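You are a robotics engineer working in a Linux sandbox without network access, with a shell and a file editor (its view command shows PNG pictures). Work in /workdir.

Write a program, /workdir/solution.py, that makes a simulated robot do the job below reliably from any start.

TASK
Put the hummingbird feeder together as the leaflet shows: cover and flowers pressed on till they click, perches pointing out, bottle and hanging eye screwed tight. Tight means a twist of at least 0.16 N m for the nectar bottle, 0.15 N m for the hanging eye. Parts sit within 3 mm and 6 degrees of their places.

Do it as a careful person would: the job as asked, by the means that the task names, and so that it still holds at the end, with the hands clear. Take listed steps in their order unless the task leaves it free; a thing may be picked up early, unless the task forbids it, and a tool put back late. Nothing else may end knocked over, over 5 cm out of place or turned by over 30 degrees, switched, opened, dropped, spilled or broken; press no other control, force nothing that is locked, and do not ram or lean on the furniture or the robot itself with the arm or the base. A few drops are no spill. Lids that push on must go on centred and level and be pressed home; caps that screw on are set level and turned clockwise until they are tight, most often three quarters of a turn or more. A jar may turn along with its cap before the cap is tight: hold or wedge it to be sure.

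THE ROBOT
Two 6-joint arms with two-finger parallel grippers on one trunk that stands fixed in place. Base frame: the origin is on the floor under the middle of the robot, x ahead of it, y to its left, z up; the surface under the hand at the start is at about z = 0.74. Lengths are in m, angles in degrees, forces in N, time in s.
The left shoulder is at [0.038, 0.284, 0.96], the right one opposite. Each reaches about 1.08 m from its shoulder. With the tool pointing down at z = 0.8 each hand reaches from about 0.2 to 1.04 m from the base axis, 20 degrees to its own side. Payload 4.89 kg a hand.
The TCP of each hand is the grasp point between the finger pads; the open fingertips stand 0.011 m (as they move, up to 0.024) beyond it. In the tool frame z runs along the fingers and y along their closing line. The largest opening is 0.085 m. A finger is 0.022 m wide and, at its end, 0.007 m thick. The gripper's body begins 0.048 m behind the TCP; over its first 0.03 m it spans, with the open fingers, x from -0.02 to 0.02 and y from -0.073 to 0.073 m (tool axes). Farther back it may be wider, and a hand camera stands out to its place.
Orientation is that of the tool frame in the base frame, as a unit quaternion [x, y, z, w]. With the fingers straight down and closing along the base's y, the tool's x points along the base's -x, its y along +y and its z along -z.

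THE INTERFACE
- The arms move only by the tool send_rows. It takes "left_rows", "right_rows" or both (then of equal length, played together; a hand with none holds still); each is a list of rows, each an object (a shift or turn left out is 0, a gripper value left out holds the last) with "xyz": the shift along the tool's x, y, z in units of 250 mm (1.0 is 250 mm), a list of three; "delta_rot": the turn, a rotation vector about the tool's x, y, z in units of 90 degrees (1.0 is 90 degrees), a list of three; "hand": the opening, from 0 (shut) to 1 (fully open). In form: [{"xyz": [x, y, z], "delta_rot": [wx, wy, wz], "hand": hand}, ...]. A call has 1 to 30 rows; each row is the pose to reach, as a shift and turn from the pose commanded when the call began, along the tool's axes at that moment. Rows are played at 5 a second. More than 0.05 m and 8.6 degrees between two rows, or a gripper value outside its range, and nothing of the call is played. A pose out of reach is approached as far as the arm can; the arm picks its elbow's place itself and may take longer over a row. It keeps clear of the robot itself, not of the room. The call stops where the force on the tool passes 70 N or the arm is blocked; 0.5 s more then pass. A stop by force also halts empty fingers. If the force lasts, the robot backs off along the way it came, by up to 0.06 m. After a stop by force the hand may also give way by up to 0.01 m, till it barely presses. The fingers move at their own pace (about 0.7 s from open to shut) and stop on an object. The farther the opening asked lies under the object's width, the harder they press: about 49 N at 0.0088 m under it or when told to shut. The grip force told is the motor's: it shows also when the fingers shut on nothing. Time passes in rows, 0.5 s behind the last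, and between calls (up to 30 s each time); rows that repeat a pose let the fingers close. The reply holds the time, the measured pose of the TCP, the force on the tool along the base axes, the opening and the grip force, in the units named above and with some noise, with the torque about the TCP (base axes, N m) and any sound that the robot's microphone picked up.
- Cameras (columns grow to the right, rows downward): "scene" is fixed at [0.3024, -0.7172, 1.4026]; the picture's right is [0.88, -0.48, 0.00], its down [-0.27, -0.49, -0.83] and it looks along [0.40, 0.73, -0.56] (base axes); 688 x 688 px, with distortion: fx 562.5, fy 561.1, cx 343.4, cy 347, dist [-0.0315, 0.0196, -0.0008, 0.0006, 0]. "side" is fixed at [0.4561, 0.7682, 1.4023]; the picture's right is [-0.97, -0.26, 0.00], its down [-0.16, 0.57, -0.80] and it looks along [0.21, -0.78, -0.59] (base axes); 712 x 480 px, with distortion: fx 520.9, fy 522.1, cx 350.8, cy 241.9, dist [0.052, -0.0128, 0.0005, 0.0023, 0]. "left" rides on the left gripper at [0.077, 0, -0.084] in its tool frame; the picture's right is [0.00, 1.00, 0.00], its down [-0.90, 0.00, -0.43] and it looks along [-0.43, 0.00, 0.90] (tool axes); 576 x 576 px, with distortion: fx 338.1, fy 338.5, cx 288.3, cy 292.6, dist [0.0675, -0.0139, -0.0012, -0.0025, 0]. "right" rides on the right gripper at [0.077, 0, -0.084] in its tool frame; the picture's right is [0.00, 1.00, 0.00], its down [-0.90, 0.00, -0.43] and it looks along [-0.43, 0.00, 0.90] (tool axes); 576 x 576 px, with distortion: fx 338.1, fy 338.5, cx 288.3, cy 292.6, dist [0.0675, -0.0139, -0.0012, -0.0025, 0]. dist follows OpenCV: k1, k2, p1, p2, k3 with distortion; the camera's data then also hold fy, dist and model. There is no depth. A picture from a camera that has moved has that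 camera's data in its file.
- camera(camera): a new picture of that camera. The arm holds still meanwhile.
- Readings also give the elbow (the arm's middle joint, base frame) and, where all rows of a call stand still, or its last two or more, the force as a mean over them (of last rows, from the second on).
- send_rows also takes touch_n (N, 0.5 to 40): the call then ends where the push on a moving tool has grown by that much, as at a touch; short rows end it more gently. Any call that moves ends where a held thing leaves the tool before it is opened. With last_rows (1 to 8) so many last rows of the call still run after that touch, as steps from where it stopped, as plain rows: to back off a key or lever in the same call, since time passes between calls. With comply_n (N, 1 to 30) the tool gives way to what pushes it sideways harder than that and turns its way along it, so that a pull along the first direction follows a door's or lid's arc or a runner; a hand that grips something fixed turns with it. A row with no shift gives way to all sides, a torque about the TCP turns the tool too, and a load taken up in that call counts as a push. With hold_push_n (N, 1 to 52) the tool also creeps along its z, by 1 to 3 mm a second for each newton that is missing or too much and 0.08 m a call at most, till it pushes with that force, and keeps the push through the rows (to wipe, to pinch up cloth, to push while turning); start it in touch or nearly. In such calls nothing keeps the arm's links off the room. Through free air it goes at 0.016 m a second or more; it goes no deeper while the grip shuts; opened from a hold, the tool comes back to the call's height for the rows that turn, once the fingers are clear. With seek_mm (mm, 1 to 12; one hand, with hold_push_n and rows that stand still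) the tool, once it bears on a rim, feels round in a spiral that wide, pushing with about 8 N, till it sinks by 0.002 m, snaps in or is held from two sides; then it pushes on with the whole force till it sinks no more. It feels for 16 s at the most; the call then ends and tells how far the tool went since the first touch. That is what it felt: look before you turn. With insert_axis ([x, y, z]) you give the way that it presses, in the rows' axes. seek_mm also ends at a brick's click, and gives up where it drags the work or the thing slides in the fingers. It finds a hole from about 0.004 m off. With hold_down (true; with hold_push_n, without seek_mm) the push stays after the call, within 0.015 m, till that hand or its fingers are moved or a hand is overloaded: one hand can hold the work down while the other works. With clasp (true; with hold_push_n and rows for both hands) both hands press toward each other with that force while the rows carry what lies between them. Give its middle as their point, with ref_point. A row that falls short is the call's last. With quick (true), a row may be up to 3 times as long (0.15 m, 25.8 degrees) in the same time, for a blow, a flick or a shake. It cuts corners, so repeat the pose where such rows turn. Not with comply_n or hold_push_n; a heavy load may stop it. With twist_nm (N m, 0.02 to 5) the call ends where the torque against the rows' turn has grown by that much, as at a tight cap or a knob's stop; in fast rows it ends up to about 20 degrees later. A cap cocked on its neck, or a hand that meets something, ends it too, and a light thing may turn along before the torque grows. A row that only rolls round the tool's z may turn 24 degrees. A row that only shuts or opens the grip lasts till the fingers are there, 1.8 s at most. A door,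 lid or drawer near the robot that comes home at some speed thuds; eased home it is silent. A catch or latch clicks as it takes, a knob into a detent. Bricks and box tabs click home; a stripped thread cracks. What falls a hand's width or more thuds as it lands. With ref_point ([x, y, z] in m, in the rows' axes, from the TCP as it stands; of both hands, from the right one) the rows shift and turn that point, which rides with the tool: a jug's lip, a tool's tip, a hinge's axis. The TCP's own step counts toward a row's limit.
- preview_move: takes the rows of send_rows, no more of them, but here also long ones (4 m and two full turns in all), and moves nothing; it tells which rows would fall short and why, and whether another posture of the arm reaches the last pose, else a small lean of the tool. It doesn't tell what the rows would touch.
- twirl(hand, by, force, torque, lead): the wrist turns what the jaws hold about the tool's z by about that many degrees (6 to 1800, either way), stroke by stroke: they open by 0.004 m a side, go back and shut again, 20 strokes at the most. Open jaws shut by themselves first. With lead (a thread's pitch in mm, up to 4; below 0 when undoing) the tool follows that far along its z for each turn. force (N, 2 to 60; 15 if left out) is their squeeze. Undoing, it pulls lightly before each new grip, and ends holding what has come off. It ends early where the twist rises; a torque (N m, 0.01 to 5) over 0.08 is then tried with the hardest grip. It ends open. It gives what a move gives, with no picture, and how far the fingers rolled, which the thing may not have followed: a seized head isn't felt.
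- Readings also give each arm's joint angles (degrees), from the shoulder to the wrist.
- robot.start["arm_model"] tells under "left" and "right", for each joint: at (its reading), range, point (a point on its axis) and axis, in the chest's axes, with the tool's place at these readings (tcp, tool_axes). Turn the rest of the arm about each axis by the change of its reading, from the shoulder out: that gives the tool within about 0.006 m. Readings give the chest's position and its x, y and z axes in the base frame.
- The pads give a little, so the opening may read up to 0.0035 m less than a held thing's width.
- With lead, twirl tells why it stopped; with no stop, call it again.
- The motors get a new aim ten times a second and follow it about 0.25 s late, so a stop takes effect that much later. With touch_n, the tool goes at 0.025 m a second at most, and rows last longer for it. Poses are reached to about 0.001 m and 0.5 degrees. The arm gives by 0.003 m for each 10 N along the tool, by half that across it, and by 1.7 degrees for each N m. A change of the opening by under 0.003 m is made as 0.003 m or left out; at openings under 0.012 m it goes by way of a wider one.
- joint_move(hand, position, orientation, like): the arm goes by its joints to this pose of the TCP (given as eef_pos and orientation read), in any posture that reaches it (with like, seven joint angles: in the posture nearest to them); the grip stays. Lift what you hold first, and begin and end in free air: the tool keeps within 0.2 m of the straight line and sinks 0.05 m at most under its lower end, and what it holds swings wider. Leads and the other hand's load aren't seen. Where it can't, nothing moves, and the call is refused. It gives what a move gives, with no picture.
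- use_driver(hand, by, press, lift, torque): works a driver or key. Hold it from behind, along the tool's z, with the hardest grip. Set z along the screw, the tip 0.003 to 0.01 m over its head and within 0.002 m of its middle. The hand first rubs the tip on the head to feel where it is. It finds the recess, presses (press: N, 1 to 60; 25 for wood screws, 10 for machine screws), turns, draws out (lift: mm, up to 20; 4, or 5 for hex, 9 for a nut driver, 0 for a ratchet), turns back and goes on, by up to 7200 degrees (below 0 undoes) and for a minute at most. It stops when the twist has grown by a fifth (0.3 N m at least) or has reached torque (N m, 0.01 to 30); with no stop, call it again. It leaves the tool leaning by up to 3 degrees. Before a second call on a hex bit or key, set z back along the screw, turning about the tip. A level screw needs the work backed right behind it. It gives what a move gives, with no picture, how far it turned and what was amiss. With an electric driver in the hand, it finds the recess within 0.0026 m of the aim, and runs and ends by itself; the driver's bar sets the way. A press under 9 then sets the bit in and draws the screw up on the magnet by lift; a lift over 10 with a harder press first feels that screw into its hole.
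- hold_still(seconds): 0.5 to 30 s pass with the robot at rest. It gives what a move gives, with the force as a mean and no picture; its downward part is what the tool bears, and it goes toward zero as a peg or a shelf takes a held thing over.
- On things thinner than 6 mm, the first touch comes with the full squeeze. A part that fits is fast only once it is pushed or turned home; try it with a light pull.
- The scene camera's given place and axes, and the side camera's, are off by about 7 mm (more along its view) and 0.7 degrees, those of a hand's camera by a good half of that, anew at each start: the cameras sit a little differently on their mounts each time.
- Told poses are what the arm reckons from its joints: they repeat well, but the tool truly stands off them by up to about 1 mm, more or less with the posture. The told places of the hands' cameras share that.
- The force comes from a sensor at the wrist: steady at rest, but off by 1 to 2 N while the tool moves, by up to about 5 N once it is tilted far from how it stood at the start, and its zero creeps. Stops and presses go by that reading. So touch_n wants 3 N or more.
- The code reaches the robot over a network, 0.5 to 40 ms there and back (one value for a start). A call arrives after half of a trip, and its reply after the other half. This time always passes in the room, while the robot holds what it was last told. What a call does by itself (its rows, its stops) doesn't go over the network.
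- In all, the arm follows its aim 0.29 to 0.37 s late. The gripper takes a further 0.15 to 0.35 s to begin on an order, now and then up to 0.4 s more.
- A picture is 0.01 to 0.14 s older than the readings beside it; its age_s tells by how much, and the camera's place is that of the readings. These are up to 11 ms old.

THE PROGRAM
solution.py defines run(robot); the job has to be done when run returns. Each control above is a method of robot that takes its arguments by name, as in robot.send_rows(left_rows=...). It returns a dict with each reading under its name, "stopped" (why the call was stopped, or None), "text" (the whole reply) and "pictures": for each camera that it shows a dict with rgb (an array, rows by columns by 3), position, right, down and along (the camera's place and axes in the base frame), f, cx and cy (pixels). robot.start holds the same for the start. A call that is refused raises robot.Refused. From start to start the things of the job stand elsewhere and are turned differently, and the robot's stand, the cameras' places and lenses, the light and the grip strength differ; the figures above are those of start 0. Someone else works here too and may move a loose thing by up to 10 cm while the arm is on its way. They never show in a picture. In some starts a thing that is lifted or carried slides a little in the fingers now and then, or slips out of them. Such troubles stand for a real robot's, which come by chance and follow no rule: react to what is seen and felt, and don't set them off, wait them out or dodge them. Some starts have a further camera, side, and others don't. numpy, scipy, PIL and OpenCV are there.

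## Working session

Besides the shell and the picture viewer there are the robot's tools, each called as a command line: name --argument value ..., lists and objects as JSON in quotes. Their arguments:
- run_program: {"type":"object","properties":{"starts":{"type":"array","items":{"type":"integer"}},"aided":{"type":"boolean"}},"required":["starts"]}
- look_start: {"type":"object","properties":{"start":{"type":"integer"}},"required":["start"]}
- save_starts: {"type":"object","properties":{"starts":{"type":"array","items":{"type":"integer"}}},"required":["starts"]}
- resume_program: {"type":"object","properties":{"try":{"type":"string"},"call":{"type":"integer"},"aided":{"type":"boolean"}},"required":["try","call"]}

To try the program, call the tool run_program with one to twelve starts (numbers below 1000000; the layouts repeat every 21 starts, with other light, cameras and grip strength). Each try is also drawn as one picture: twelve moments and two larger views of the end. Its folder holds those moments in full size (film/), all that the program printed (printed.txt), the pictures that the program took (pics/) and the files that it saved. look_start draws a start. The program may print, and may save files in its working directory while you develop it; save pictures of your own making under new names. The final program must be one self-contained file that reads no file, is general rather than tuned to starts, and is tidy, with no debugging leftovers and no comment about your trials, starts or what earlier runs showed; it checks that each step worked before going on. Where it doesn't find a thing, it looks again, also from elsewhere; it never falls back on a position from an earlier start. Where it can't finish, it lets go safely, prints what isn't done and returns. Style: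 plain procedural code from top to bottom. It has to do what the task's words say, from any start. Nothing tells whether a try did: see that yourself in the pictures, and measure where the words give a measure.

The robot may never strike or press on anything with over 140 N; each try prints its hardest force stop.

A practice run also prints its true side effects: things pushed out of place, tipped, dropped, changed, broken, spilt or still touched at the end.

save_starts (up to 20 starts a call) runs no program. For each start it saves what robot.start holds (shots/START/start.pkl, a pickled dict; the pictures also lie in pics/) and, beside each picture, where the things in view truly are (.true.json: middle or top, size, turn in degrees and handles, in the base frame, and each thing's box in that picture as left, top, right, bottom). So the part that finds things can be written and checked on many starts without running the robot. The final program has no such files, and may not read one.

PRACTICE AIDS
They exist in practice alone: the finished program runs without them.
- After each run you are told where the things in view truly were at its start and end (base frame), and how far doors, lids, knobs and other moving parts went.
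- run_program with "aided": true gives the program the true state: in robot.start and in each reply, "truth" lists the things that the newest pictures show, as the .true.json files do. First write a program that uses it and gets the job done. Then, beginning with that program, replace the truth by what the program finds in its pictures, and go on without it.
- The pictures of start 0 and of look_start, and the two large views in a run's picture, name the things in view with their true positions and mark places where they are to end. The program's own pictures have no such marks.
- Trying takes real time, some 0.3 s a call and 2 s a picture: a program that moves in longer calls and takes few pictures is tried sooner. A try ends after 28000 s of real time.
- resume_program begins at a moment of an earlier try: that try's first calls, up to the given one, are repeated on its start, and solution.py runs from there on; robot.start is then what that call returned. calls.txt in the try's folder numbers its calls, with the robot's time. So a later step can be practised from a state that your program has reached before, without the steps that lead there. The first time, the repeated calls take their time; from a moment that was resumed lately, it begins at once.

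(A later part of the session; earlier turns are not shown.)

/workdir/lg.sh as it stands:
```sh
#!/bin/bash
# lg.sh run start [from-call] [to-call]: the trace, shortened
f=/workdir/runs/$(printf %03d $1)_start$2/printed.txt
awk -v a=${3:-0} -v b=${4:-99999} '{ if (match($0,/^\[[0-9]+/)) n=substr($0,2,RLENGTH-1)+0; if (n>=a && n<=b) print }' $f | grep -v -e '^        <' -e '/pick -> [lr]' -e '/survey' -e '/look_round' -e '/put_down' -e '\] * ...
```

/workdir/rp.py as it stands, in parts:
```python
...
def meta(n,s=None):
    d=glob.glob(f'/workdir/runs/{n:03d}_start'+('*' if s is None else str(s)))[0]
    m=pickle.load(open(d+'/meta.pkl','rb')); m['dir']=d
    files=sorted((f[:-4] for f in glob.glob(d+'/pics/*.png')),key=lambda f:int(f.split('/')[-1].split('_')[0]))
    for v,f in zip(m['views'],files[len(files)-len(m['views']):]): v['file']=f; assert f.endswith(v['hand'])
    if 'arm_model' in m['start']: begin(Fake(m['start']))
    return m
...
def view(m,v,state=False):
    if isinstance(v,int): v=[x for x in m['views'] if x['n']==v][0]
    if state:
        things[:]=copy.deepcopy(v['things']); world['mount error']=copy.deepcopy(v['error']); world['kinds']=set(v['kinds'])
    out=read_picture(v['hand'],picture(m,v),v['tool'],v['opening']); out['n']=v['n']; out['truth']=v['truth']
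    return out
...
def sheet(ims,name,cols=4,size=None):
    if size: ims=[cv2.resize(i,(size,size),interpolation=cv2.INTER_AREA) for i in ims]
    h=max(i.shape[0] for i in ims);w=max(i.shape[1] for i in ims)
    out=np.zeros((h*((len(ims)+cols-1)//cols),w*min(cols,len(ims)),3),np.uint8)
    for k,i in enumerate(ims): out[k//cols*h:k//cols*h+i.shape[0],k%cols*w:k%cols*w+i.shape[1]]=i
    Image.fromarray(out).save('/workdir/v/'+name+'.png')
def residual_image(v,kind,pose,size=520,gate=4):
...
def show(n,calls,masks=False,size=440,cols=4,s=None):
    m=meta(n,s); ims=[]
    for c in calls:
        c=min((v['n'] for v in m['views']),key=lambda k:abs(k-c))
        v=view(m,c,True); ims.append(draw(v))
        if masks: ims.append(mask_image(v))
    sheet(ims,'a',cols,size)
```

```bash
cd /workdir; ./lg.sh 26 1 | awk '/MOUNT moat/{f=1} f' | head -90
```

```text
[301|642s] === MOUNT moat cpu 29 
[301|642s] plan_pick 2 24 (right <moat [929.9 -335.4 748.2]> pinch(w54 low0 l0) 70) 0.1s
[305|656s] follow <moat [929.4 -336.1 748.2]> -> True like[0.99, 1.0] err[0.4 0.9 0.2]
[308|662s] take right <moat [929.4 -336.1 748.2]> 54 -> True opening 53.2
[311|669s] measure_grip moat moved [0. 0.7 -1.] [0. 1. 0.3] [0.92, 1.0] err[-0.1 0.2 1.5]
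[311|669s] follow <base [565.1 152.5 763.5]> -> True like[0.97, 0.35] err[0.1 1.5 0.]
[313|674s] lower right [565.1 152.5 885.] 19 1.20 -> 12.20 load[0.1, -0.01]
[316|676s] measure_grip moat moved [0.1 -0.1 0.3] [-0.1 2.5 0.2] [0.93, 1.0] err[0.5 0.9 0.6] tilt2
[316|676s] follow <base [565.2 152.5 763.5]> -> True like[0.97, 0.35] err[0.2 1.5 0.]
[318|683s] lower right [565.2 152.5 885.] 19 1.20 -> 0.00 load[1.3, -0.01]
[318|683s] /insert -> [0. 0. 145.] 
[322|689s] follow <base [565.4 152.8 763.5]> -> True like[0.96, 0.49] err[0.4 1.8 0.]
[324|694s] follow <base [565.1 152.9 763.5]> #2 -> True like[0.96, 0.96] err[0.1 1.9 0.]
[324|694s] === MOUNT eye cpu 30 
[324|694s] plan_pick 1 24 (right <eye [847.7 -150.2 747.2] z[0.92, -0.36, -0.14]> pinch(w16 low1 l75) 32) 0.2s
[326|700s] follow <eye [847.3 -150.4 747.2] z[0.92, -0.36, -0.14]> -> True like[0.94, 0.99] err[0.3 1.6 0.2] tilt98
[329|706s] take right <eye [847.3 -150.4 747.2] z[0.92, -0.36, -0.14]> 16 -> True opening 15.9
[330|708s] hand_over right
[335|718s] measure_grip eye moved [-1.7 0.3 0.] [-1. 0.3 -0.4] [0.87, 1.6] err[-0.1 -0.3 1.] tilt53
[338|723s] take left <eye [608.9 -74.3 974.] z[-0.01, 0.8, 0.61]> 8 -> True opening 7.3
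[341|726s] measure_grip eye moved [-0.3 -0.1 -0.1] [-0. -0.3 -0.5] [0.97, 0.61] err[0.1 0.4 1.4] tilt53
[341|726s] /hand_over -> left 
[344|733s] measure_grip eye moved [-0. -0.3 -0.9] [0. -0.5 0.] [0.97, 0.65] err[-0.6 -0.6 1.3] tilt1
[344|733s] forget <base [565.1 152.9 763.5]> -> None 
[344|733s] look_round [565.1 152.9 763.5]
[348|738s] add <base [565.9 151.1 763.5]> -> True 0.97 err[0.9 0.1 0.]
[348|738s] follow <base [565.1 152.9 763.5]> -> False like[0.0, 0.0] err[0.1 1.9 0.]
[350|742s] measure_grip eye moved [-0. -0.1 0.6] [0. -0.4 -0.] [0.97, 0.65] err[-0.6 -0.2 1.7] tilt2
[350|742s] forget <base [565.9 151.1 763.5]> -> None 
[350|742s] look_round [565.9 151.1 763.5]
[354|748s] add <base [565.8 151.1 763.5]> -> True 0.97 err[0.8 0.1 0.]
[354|748s] follow <base [565.9 151.1 763.5]> -> False like[0.0, 0.0] err[0.9 0.1 0.]
[356|752s] measure_grip eye moved [-0.1 0. 1.2] [-0. -0.3 0.] [0.96, 0.66] err[0.4 -1. 0.3] tilt2
[356|752s] forget <base [565.8 151.1 763.5]> -> None 
[356|752s] look_round [565.8 151.1 763.5]
[360|758s] add <base [565.9 151.2 763.5]> -> True 0.98 err[0.9 0.2 0.]
[360|758s] follow <base [565.8 151.1 763.5]> -> False like[0.0, 0.0] err[0.8 0.1 0.]
[362|763s] measure_grip eye moved [-0. 0.1 -0.9] [-0. -0.4 -0.] [0.97, 0.66] err[-0.6 -0.3 0.9] tilt3
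[362|763s] forget <base [565.9 151.2 763.5]> -> None 
[362|763s] look_round [565.9 151.2 763.5]
[366|768s] add <base [566. 151.2 763.5]> -> True 0.98 err[1. 0.2 0.]
[366|768s] follow <base [565.9 151.2 763.5]> -> False like[0.0, 0.0] err[0.9 0.2 0.]
[368|772s] measure_grip eye moved [-0. -0.2 0.4] [0. -0.4 0.] [0.97, 0.66] err[-0.4 -0.6 0.2] tilt3
[368|772s] forget <base [566. 151.2 763.5]> -> None 
[368|772s] look_round [566. 151.2 763.5]
[372|778s] add <base [565.9 151.1 763.5]> -> True 0.98 err[0.9 0.1 0.]
[372|778s] follow <base [566. 151.2 763.5]> -> False like[0.0, 0.0] err[1. 0.2 0.]
[374|782s] measure_grip eye moved [-0.1 0.1 0.8] [-0. -0.2 -0.] [0.97, 0.68] err[0.3 -0.4 -0.8] tilt4
[374|782s] forget <base [565.9 151.1 763.5]> -> None 
[374|782s] look_round [565.9 151.1 763.5]
[378|788s] add <base [565.8 151. 763.5]> -> True 0.98 err[0.8 0. 0.]
[378|788s] follow <base [565.9 151.1 763.5]> -> False like[0.0, 0.0] err[0.9 0.1 0.]
[380|792s] measure_grip eye moved [-0. 0.1 0.1] [-0. -0.3 -0.] [0.97, 0.68] err[0.4 -0.9 -0.2] tilt4
[380|792s] forget <base [565.8 151. 763.5]> -> None 
[380|792s] look_round [565.8 151. 763.5]
[384|798s] add <base [566. 151. 763.5]> -> True 0.98 err[1. -0. 0.]
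[384|798s] follow <base [565.8 151. 763.5]> -> False like[0.0, 0.0] err[0.8 0. 0.]
[386|802s] measure_grip eye moved [-0.1 -0. 0.8] [0. -0.3 0.] [0.97, 0.7] err[-0. -1.1 -1.4] tilt4
[386|802s] forget <base [566. 151. 763.5]> -> None 
[386|802s] look_round [566. 151. 763.5]
[390|808s] add <base [565.8 151.1 763.5]> -> True 0.97 err[0.8 0.1 0.]
[390|808s] follow <base [566. 151. 763.5]> -> False like[0.0, 0.0] err[1. -0. 0.]
[392|812s] measure_grip eye moved [0. 0.3 -0.5] [-0. -0.2 -0.1] [0.97, 0.7] err[0. -0.5 -1.1] tilt5
[392|812s] forget <base [565.8 151.1 763.5]> -> None 
[392|812s] look_round [565.8 151.1 763.5]
[396|818s] add <base [565.9 151.1 763.5]> -> True 0.98 err[0.9 0.1 0.]
[396|818s] follow <base [565.8 151.1 763.5]> -> False like[0.0, 0.0] err[0.8 0.1 0.]
[398|822s] measure_grip eye moved [-0.1 -0. 0.7] [0. -0.3 0.] [0.97, 0.71] err[-0.3 -1. -1.2] tilt5
[398|822s] forget <base [565.9 151.1 763.5]> -> None 
[398|822s] look_round [565.9 151.1 763.5]
[402|828s] add <base [565.9 151.2 763.5]> -> True 0.98 err[0.9 0.2 0.]
[402|828s] follow <base [565.9 151.1 763.5]> -> False like[0.0, 0.0] err[0.9 0.1 0.]
[404|832s] measure_grip eye moved [-0.1 -0.2 0.1] [0. -0.4 0.] [0.98, 0.71] err[0.3 -0.3 -1.4] tilt5
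[404|832s] forget <base [565.9 151.2 763.5]> -> None 
[404|832s] look_round [565.9 151.2 763.5]
[408|838s] add <base [565.8 151.3 763.5]> -> True 0.98 err[0.8 0.3 0.]
[408|838s] follow <base [565.9 151.2 763.5]> -> False like[0.0, 0.0] err[0.9 0.2 0.]
[410|842s] measure_grip eye moved [-0. 0.3 0.6] [-0. 0. -0.] [0.97, 0.72] err[0.4 -0.8 -2.6] tilt5
[410|842s] forget <base [565.8 151.3 763.5]> -> None 
[410|842s] look_round [565.8 151.3 763.5]
[414|848s] add <base [565.8 151.2 763.5]> -> True 0.97 err[0.8 0.2 0.]
[414|848s] follow <base [565.8 151.3 763.5]> -> False like[0.0, 0.0] err[0.8 0.3 0.]
[416|852s] measure_grip eye moved [-0.1 -0.1 0.3] [0. -0.4 0.] [0.97, 0.73] err[0.8 -0.2 -3.1] tilt5
[416|852s] forget <base [565.8 151.2 763.5]> -> None 
[416|852s] look_round [565.8 151.2 763.5]
[420|857s] add <base [565.8 151.2 763.5]> -> True 0.97 err[0.8 0.2 0.]
[420|857s] follow <base [565.8 151.2 763.5]> -> False like[0.0, 0.0] err[0.8 0.2 0.]
[420|857s] /insert -> None 
[420|857s] put_down left
[422|865s] lower left [640. -60. 740.] 13 2.00 -> -1.91 load[1.0, 0.04]
```

```bash
cd /workdir; ./lg.sh 26 4 | awk '/MOUNT moat/{f=1} f' | head -90; cat rp.py
```

```text
[353|699s] === MOUNT moat cpu 37 
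[353|699s] plan_pick 1 24 (right <moat [773.8 -372.8 748.2]> pinch(w54 low0 l0) 70) 0.1s
[357|712s] follow <moat [773.6 -373.1 748.2]> -> True like[0.99, 1.0] err[0.6 -0.1 0.2]
[360|719s] take right <moat [773.6 -373.1 748.2]> 54 -> True opening 53.6
[363|724s] measure_grip moat moved [0. -0.5 -0.8] [0.3 0.7 -0.1] [0.69, 1.0] err[0.6 0.1 0.3] tilt2
[363|724s] follow <base [635.6 20.5 763.5]> -> True like[0.97, 0.33] err[1.6 -0.5 0.]
[365|731s] lower right [635.6 20.5 885.] 19 1.20 -> -0.32 load[0.7, 0.01]
[365|731s] /insert -> [0. 0. 145.] 
[369|736s] follow <base [636.6 20.5 763.5]> -> True like[0.92, 0.47] err[2.6 -0.5 0.]
[371|741s] follow <base [636. 20.6 763.5]> #2 -> True like[0.95, 0.95] err[2. -0.4 0.]
[371|741s] === MOUNT eye cpu 38 
[371|741s] plan_pick 1 24 (right <eye [836.9 -231.4 747.2] z[-0.16, -0.98, -0.14]> pinch(w16 low1 l75) 32) 0.2s
[373|745s] follow <eye [837. -231.5 747.2] z[-0.18, -0.97, -0.14]> -> True like[0.96, 0.99] err[1. -0.5 0.2] tilt98
[376|751s] take right <eye [837. -231.5 747.2] z[-0.18, -0.97, -0.14]> 16 -> True opening 16.1
[377|752s] hand_over right
[382|765s] measure_grip eye moved [0.4 1.1 0.5] [-0.7 -1.1 2.3] [0.83, 1.86] err[0.6 0.1 0.1] tilt52
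[385|771s] take left <eye [560.6 -193.9 959.1] z[0.04, 0.81, 0.59]> 8 -> True opening 7.3
[388|774s] measure_grip eye moved [-0.4 -0.6 -1.4] [0.1 -0.4 -0.7] [0.95, 0.63] err[0.3 1.2 0.9] tilt53
[388|774s] /hand_over -> left 
[391|783s] measure_grip eye moved [-0. 0.3 4.] [-0. -0.1 -0.] [0.96, 0.76] err[0.1 -0. -2.3] tilt2
[391|783s] forget <base [636. 20.6 763.5]> -> None 
[391|783s] look_round [636. 20.6 763.5]
[395|788s] add <base [634.6 21.2 763.5]> -> True 0.98 err[0.6 0.2 0.]
[395|788s] follow <base [636. 20.6 763.5]> -> False like[0.0, 0.0] err[2. -0.4 0.]
[397|792s] measure_grip eye moved [-0.1 0. -0.1] [-0. -0.6 -0.] [0.97, 0.76] err[-0.2 -0.4 -2.4] tilt2
[397|792s] forget <base [634.6 21.2 763.5]> -> None 
[397|792s] look_round [634.6 21.2 763.5]
[401|798s] add <base [634.6 21.3 763.5]> -> True 0.98 err[0.6 0.3 0.]
[401|798s] follow <base [634.6 21.2 763.5]> -> False like[0.0, 0.0] err[0.6 0.2 0.]
[403|802s] measure_grip eye moved [-0.1 -0. 0.6] [0. -0.4 -0.] [0.94, 0.78] err[0.1 -0. -3.2] tilt2
[403|802s] forget <base [634.6 21.3 763.5]> -> None 
[403|802s] look_round [634.6 21.3 763.5]
[407|807s] add <base [634.4 21.2 763.5]> -> True 0.98 err[0.4 0.2 0.]
[407|807s] follow <base [634.6 21.3 763.5]> -> False like[0.0, 0.0] err[0.6 0.3 0.]
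[409|811s] measure_grip eye moved [-0.1 -0. 5.1] [0. 0.2 -0.] [0.97, 0.79] err[0.6 -0.5 -2.6] tilt2
[409|811s] forget <base [634.4 21.2 763.5]> -> None 
[409|811s] look_round [634.4 21.2 763.5]
[413|816s] add <base [634.8 21.4 763.5]> -> True 0.98 err[0.8 0.4 0.]
[413|816s] follow <base [634.4 21.2 763.5]> -> False like[0.0, 0.0] err[0.4 0.2 0.]
[415|820s] measure_grip eye moved [-0.1 0.4 0.4] [-0. -0.3 -0.1] [0.97, 0.8] err[0.6 0.2 -3.6] tilt2
[415|820s] forget <base [634.8 21.4 763.5]> -> None 
[415|820s] look_round [634.8 21.4 763.5]
[419|826s] add <base [634.6 21.4 763.5]> -> True 0.97 err[0.6 0.4 0.]
[419|826s] follow <base [634.8 21.4 763.5]> -> False like[0.0, 0.0] err[0.8 0.4 0.]
[421|830s] measure_grip eye moved [-0.1 -0.3 0.] [0. -0.5 0.] [0.97, 0.8] err[0.3 -0.5 -3.1] tilt2
[421|830s] forget <base [634.6 21.4 763.5]> -> None 
[421|830s] look_round [634.6 21.4 763.5]
[425|835s] add <base [634.7 21.1 763.5]> -> True 0.98 err[0.7 0.1 0.]
[425|835s] follow <base [634.6 21.4 763.5]> -> False like[0.0, 0.0] err[0.6 0.4 0.]
[427|840s] measure_grip eye moved [-0.1 0. 0.3] [-0. -0.3 -0.1] [0.97, 0.81] err[0.4 0.2 -3.5] tilt3
[427|840s] forget <base [634.7 21.1 763.5]> -> None 
[427|840s] look_round [634.7 21.1 763.5]
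[431|845s] add <base [634.5 21.3 763.5]> -> True 0.98 err[0.5 0.3 0.]
[431|845s] follow <base [634.7 21.1 763.5]> -> False like[0.0, 0.0] err[0.7 0.1 0.]
[433|850s] measure_grip eye moved [-0.1 -0.1 0.5] [0. -0.3 0.] [0.97, 0.82] err[0.8 -0.5 -3.9] tilt3
[433|850s] forget <base [634.5 21.3 763.5]> -> None 
[433|850s] look_round [634.5 21.3 763.5]
[437|855s] add <base [634.6 21.2 763.5]> -> True 0.98 err[0.6 0.2 0.]
[437|855s] follow <base [634.5 21.3 763.5]> -> False like[0.0, 0.0] err[0.5 0.3 0.]
[439|859s] measure_grip eye moved [-0.1 0.2 0.3] [-0. -0.2 -0.1] [0.97, 0.81] err[0.4 -0.7 -4.1] tilt3
[439|859s] forget <base [634.6 21.2 763.5]> -> None 
[439|859s] look_round [634.6 21.2 763.5]
[443|864s] add <base [634.4 21.4 763.5]> -> True 0.98 err[0.4 0.4 0.]
[443|864s] follow <base [634.6 21.2 763.5]> -> False like[0.0, 0.0] err[0.6 0.2 0.]
[445|868s] measure_grip eye moved [-0.1 -0. -0.] [0. -0.3 -0.] [0.97, 0.82] err[1. -0.4 -4.4] tilt3
[445|868s] forget <base [634.4 21.4 763.5]> -> None 
[445|868s] look_round [634.4 21.4 763.5]
[449|873s] add <base [634.6 21.2 763.5]> -> True 0.98 err[0.6 0.2 0.]
[449|873s] follow <base [634.4 21.4 763.5]> -> False like[0.0, 0.0] err[0.4 0.4 0.]
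[451|878s] measure_grip eye moved [-0.1 0. 0.8] [0. -0.1 -0.] [0.98, 0.82] err[1.1 -0. -5.] tilt4
[451|878s] forget <base [634.6 21.2 763.5]> -> None 
[451|878s] look_round [634.6 21.2 763.5]
[455|883s] add <base [634.7 21.3 763.5]> -> True 0.98 err[0.7 0.3 0.]
[455|883s] follow <base [634.6 21.2 763.5]> -> False like[0.0, 0.0] err[0.6 0.2 0.]
[457|888s] measure_grip eye moved [-0.1 -0.2 -0.1] [0. -0.3 0.] [0.98, 0.84] err[1. -0.4 -5.4] tilt4
[457|888s] forget <base [634.7 21.3 763.5]> -> None 
[457|888s] look_round [634.7 21.3 763.5]
[461|893s] add <base [634.7 21.2 763.5]> -> True 0.98 err[0.7 0.2 0.]
[461|893s] follow <base [634.7 21.3 763.5]> -> False like[0.0, 0.0] err[0.7 0.3 0.]
[463|898s] measure_grip eye moved [-0. 0.3 -0.1] [-0. -0.2 -0.1] [0.97, 0.82] err[0.7 -0.2 -5.] tilt4
[463|898s] forget <base [634.7 21.2 763.5]> -> None 
[463|898s] look_round [634.7 21.2 763.5]
[467|903s] add <base [634.6 21.3 763.5]> -> True 0.98 err[0.6 0.3 0.]
[467|903s] follow <base [634.7 21.2 763.5]> -> False like[0.0, 0.0] err[0.7 0.2 0.]
[467|903s] /insert -> None 
[467|903s] put_down left
[469|911s] lower left [570. -190. 740.] 13 2.00 -> -2.84 load[2.0, 0.0]
[471|914s] === MOUNT eye cpu 59 
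[471|914s] plan_pick 1 24 (left <eye [569.7 -189.8 759.4]> pinch(w8 low0 l0) 24) 0.1s
[473|916s] follow <eye [568.5 -188.9 759.4]> -> True like[0.84, 1.0] err[0.5 -0.9 -2.6]
# replay helpers
import glob,json,pickle,copy,numpy as np
from PIL import Image
from tr import *
def meta(n,s=None):
    d=glob.glob(f'/workdir/runs/{n:03d}_start'+('*' if s is None else str(s)))[0]
    m=pickle.load(open(d+'/meta.pkl','rb')); m['dir']=d
    files=sorted((f[:-4] for f in glob.glob(d+'/pics/*.png')),key=lambda f:int(f.split('/')[-1].split('_')[0]))
    for v,f in zip(m['views'],files[len(files)-len(m['views']):]): v['file']=f; assert f.endswith(v['hand'])
    if 'arm_model' in m['start']: begin(Fake(m['start']))
    return m
def picture(m,v):
    f=v['file']
    p=json.load(open(f+'.json')); p['rgb']=np.array(Image.open(f+'.png').convert('RGB'))
    return p
def view(m,v,state=False):
    if isinstance(v,int): v=[x for x in m['views'] if x['n']==v][0]
    if state:
        things[:]=copy.deepcopy(v['things']); world['mount error']=copy.deepcopy(v['error']); world['kinds']=set(v['kinds'])
    out=read_picture(v['hand'],picture(m,v),v['tool'],v['opening']); out['n']=v['n']; out['truth']=v['truth']
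    return out
def draw(v,ths=None,crop=None,zoom=1):
    im=np.clip(v['rgb'],0,255).astype(np.uint8)
    x0,y0,x1,y1=crop or (0,0,im.shape[1],im.shape[0])
    im=cv2.resize(im[y0:y1,x0:x1],None,fx=zoom,fy=zoom,interpolation=cv2.INTER_CUBIC)
    for t in (things if ths is None else ths):
        if placed(inv(camera_of(v)),t['pose'][:3,3])[2]<40: continue
        for c,pieces in SHAPES[t['kind']].items():
            m=paint([(p-(x0,y0)+.5)*zoom-.5 for p in outlines(v,pieces,t['pose'])],im.shape[:2]).astype(np.uint8)
            cv2.drawContours(im,cv2.findContours(m,cv2.RETR_EXTERNAL,cv2.CHAIN_APPROX_NONE)[0],-1,(0,0,255),1)
    cv2.putText(im,str(v.get('n','')),(4,16),0,.5,(255,0,255),1)
    return im
def sheet(ims,name,cols=4,size=None):
    if size: ims=[cv2.resize(i,(size,size),interpolation=cv2.INTER_AREA) for i in ims]
    h=max(i.shape[0] for i in ims);w=max(i.shape[1] for i in ims)
    out=np.zeros((h*((len(ims)+cols-1)//cols),w*min(cols,len(ims)),3),np.uint8)
    for k,i in enumerate(ims): out[k//cols*h:k//cols*h+i.shape[0],k%cols*w:k%cols*w+i.shape[1]]=i
    Image.fromarray(out).save('/workdir/v/'+name+'.png')
def residual_image(v,kind,pose,size=520,gate=4):
    col=COLOUR[kind]
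    px=project(v,placed(pose,np.vstack(SHAPES[kind][col])))
    lo,hi=px.min(0)-10,px.max(0)+10; c=(lo+hi)/2; r=(hi-lo).max()/2; z=size/(2*r)
    M=np.array([[z,0,size/2-z*c[0]],[0,z,size/2-z*c[1]]])
    im=cv2.warpAffine(np.clip(v['rgb']*1.2,0,255).astype(np.uint8),M,(size,size),flags=cv2.INTER_CUBIC)
    for colour in SHAPES[kind].keys()&v['edges'].keys():
        g,a,p=outline_gaps(v,colour,SHAPES[kind][colour],pose,gate)
        q=project(v,p)@M[:,:2].T+M[:,2]
        for gi,ai,qi in zip(g,a,q):
            cv2.line(im,tuple(qi.round().astype(int)),tuple((qi+ai*gi*15).round().astype(int)),(0,0,255) if gi>0 else (0,255,255),1)
    cv2.putText(im,str(v.get('n','')),(4,16),0,.5,(255,0,255),1)
    return im
def mask_image(v):
    mk=np.full(v['rgb'].shape,200,np.uint8)
    for c,rgb in (('red',(255,0,0)),('pink',(255,130,255)),('wood',(160,90,0)),('yellow',(255,255,0)),('green',(0,255,0))): mk[v['masks'][c]]=rgb
    mk[v['hidden']]//=2
    return mk
def show(n,calls,masks=False,size=440,cols=4,s=None):
    m=meta(n,s); ims=[]
    for c in calls:
        c=min((v['n'] for v in m['views']),key=lambda k:abs(k-c))
        v=view(m,c,True); ims.append(draw(v))
        if masks: ims.append(mask_image(v))
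    sheet(ims,'a',cols,size)
```

```bash
cd /workdir; for s in 1 2 3 4; do ls -l --time-style=full-iso runs/026_start$s | head -12; ls runs/026_start$s/pics | wc -l; done; ls -l --time-style=full-iso runs/025_start1; du -sh runs; df -h /workdir | tail -1
```

```text
total 21076
-rw-r--r-- 1 agent agent    63962 1970-01-01 00:00:00.000000000 +0000 calls.txt
drwxr-xr-x 2 agent agent     4096 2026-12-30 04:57:22.510974185 +0000 film
-rw-r--r-- 1 agent agent   968263 1970-01-01 00:00:00.000000000 +0000 film.png
-rw-r--r-- 1 agent agent 20144527 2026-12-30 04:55:20.698969732 +0000 meta.pkl
drwxr-xr-x 2 agent agent    81920 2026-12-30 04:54:52.584473617 +0000 pics
-rw-r--r-- 1 agent agent   227654 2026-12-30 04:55:20.068175849 +0000 printed.txt
-rw-r--r-- 1 agent agent    72595 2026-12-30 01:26:13.645787344 +0000 solution.py
2480
total 20408
-rw-r--r-- 1 agent agent    60921 1970-01-01 00:00:00.000000000 +0000 calls.txt
drwxr-xr-x 2 agent agent     4096 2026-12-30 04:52:54.074964373 +0000 film
-rw-r--r-- 1 agent agent  1036285 1970-01-01 00:00:00.000000000 +0000 film.png
-rw-r--r-- 1 agent agent 19416916 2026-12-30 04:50:57.806960124 +0000 meta.pkl
drwxr-xr-x 2 agent agent    69632 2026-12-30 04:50:29.565088774 +0000 pics
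-rw-r--r-- 1 agent agent   222435 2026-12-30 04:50:57.091922983 +0000 printed.txt
-rw-r--r-- 1 agent agent    72595 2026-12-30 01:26:14.220603960 +0000 solution.py
2338
total 5680
-rw-r--r-- 1 agent agent    1066 1970-01-01 00:00:00.000000000 +0000 calls.txt
drwxr-xr-x 2 agent agent    4096 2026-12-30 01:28:06.562515275 +0000 film
-rw-r--r-- 1 agent agent 1074220 1970-01-01 00:00:00.000000000 +0000 film.png
-rw-r--r-- 1 agent agent 4648733 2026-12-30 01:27:59.270515008 +0000 meta.pkl
drwxr-xr-x 2 agent agent    4096 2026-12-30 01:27:51.362744460 +0000 pics
-rw-r--r-- 1 agent agent    1167 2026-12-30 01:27:59.256941009 +0000 printed.txt
-rw-r--r-- 1 agent agent   72595 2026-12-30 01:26:15.309551355 +0000 solution.py
60
total 8248
-rw-r--r-- 1 agent agent   12444 1970-01-01 00:00:00.000000000 +0000 calls.txt
drwxr-xr-x 2 agent agent    4096 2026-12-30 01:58:44.282582442 +0000 film
-rw-r--r-- 1 agent agent 1044556 1970-01-01 00:00:00.000000000 +0000 film.png
-rw-r--r-- 1 agent agent 7234718 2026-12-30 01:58:15.786581400 +0000 meta.pkl
drwxr-xr-x 2 agent agent   16384 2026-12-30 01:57:17.910516085 +0000 pics
-rw-r--r-- 1 agent agent   42008 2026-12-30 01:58:15.712861790 +0000 printed.txt
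-rw-r--r-- 1 agent agent   72595 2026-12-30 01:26:13.298728495 +0000 solution.py
374
total 8300
-rw-r--r-- 1 agent agent   11382 1970-01-01 00:00:00.000000000 +0000 calls.txt
drwxr-xr-x 2 agent agent    4096 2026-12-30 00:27:37.410382632 +0000 film
-rw-r--r-- 1 agent agent 1030139 1970-01-01 00:00:00.000000000 +0000 film.png
-rw-r--r-- 1 agent agent 7316420 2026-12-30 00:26:43.758380671 +0000 meta.pkl
drwxr-xr-x 2 agent agent   12288 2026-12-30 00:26:40.636152832 +0000 pics
-rw-r--r-- 1 agent agent   38775 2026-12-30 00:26:43.620658374 +0000 printed.txt
-rw-r--r-- 1 agent agent   72629 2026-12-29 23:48:21.608938335 +0000 solution.py
1.7G	runs
/dev/vda        252G  3.2G   78G   4% /
```

```bash
cd /workdir; python -c "
from rp import *
show(26,[344,420,348,311],True,s=1)
"; cp v/a.png v/a1.png; python -c "
from rp import *
show(26,[391,467,567,573,579,585,561,382],False,s=4)
"
```

```text
(no output)
```

View /workdir/v/a1.png

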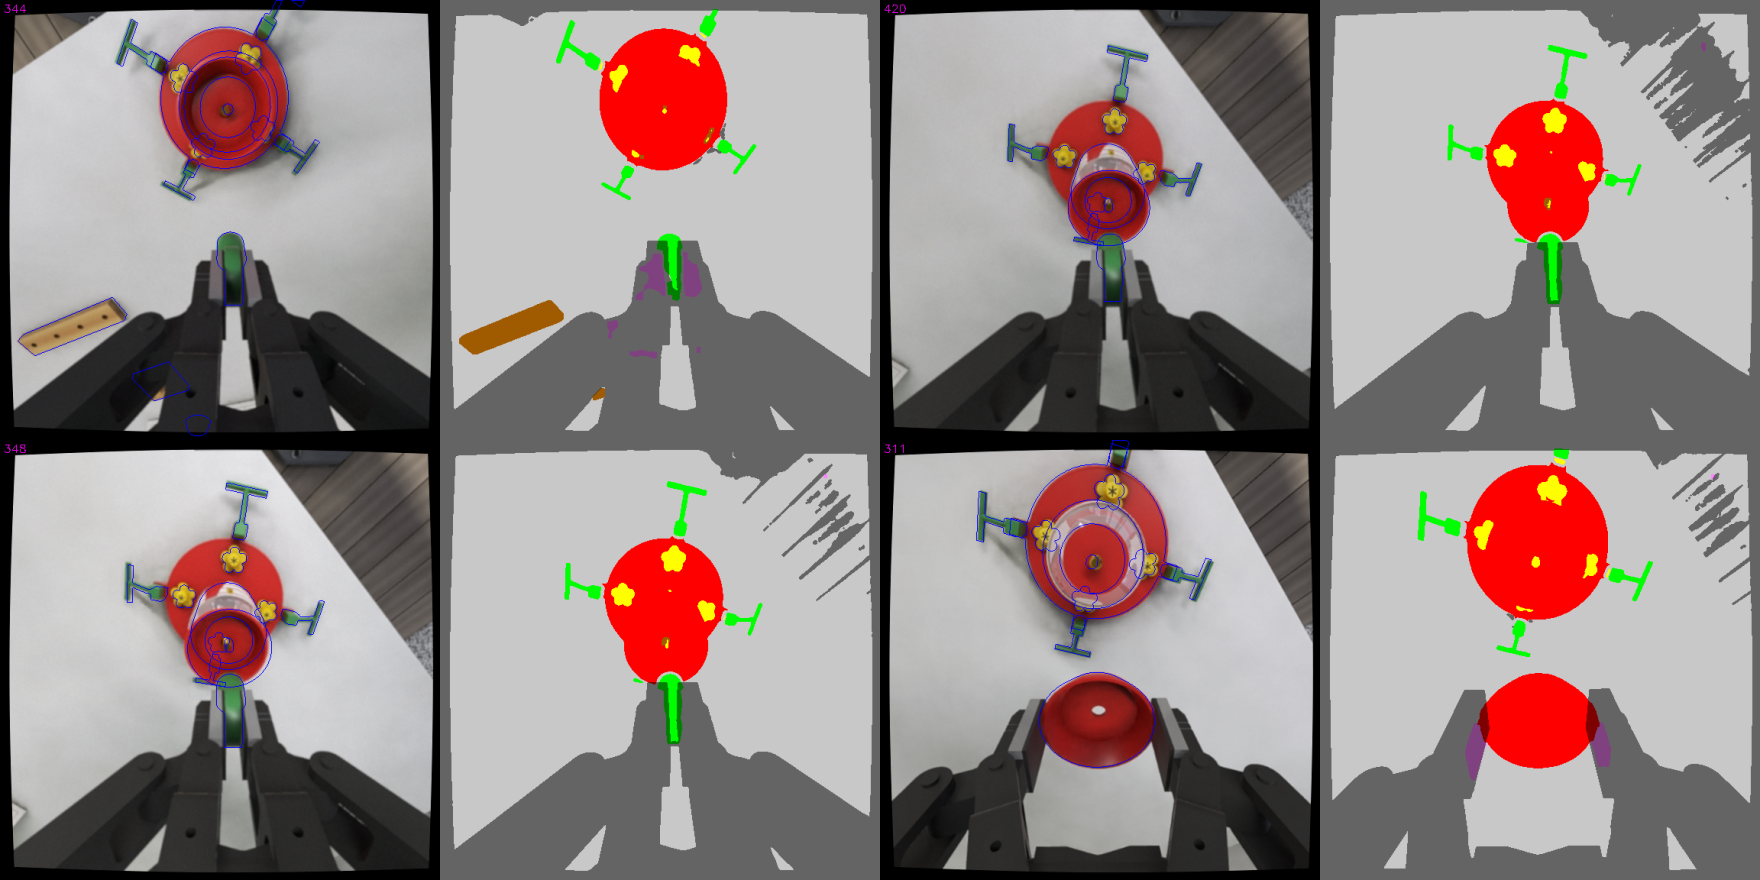

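View /workdir/v/a.png

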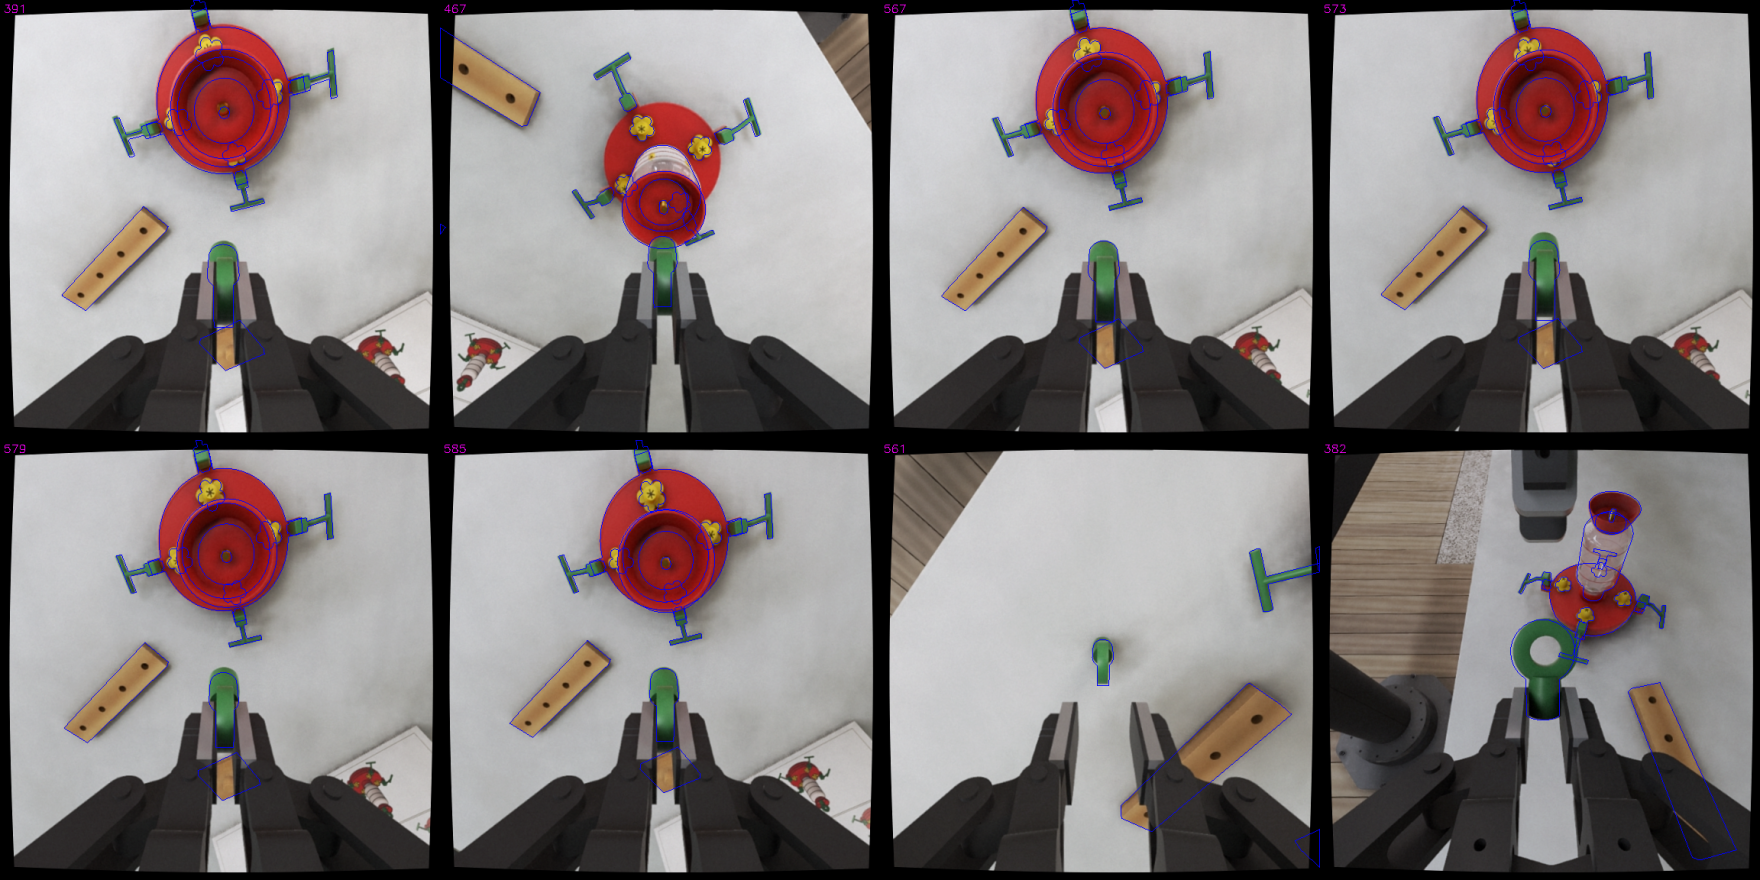

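```bash
cd /workdir; cat > q.py <<'E'
from rp import *
ims=[]
for s,cs in ((4,[388,391,467,573]),(1,[341,344,380,416])):
    m=meta(26,s)
    for c in cs:
        c=min((v['n'] for v in m['views']),key=lambda k:abs(k-c))
        v=view(m,c,True)
        t=[t for t in things if t['kind']=='eye'][0]
        im=residual_image(v,'eye',t['pose'],440,8)
        ims.append(im)
sheet(ims,'a1',4)
show(26,[20,22,24,26,28,30],True,s=3,cols=4)
E
python q.py; cat runs/026_start3/calls.txt | head -40
```

```text
1 2.8 s send_rows
2 4.4 s send_rows
3 4.4 s camera
4 7.0 s send_rows
5 7.0 s camera
6 9.2 s send_rows
7 9.2 s camera
8 11.7 s send_rows
9 11.7 s camera
10 15.5 s send_rows
11 17.9 s send_rows
12 17.9 s camera
13 20.5 s send_rows
14 20.5 s camera
15 22.7 s send_rows
16 22.7 s camera
17 25.1 s send_rows
18 25.1 s camera
19 30.6 s send_rows
20 30.6 s camera
21 33.0 s send_rows
22 33.0 s camera
23 35.4 s send_rows
24 35.4 s camera
25 39.2 s send_rows
26 39.2 s camera
27 41.6 s send_rows
28 41.6 s camera
29 44.1 s send_rows
30 44.1 s camera
31 52.8 s send_rows
32 54.2 s send_rows
33 54.2 s camera
34 56.9 s send_rows
35 56.9 s camera
36 59.3 s send_rows
37 59.3 s camera
38 63.0 s send_rows
39 63.0 s camera
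40 65.4 s send_rows
```

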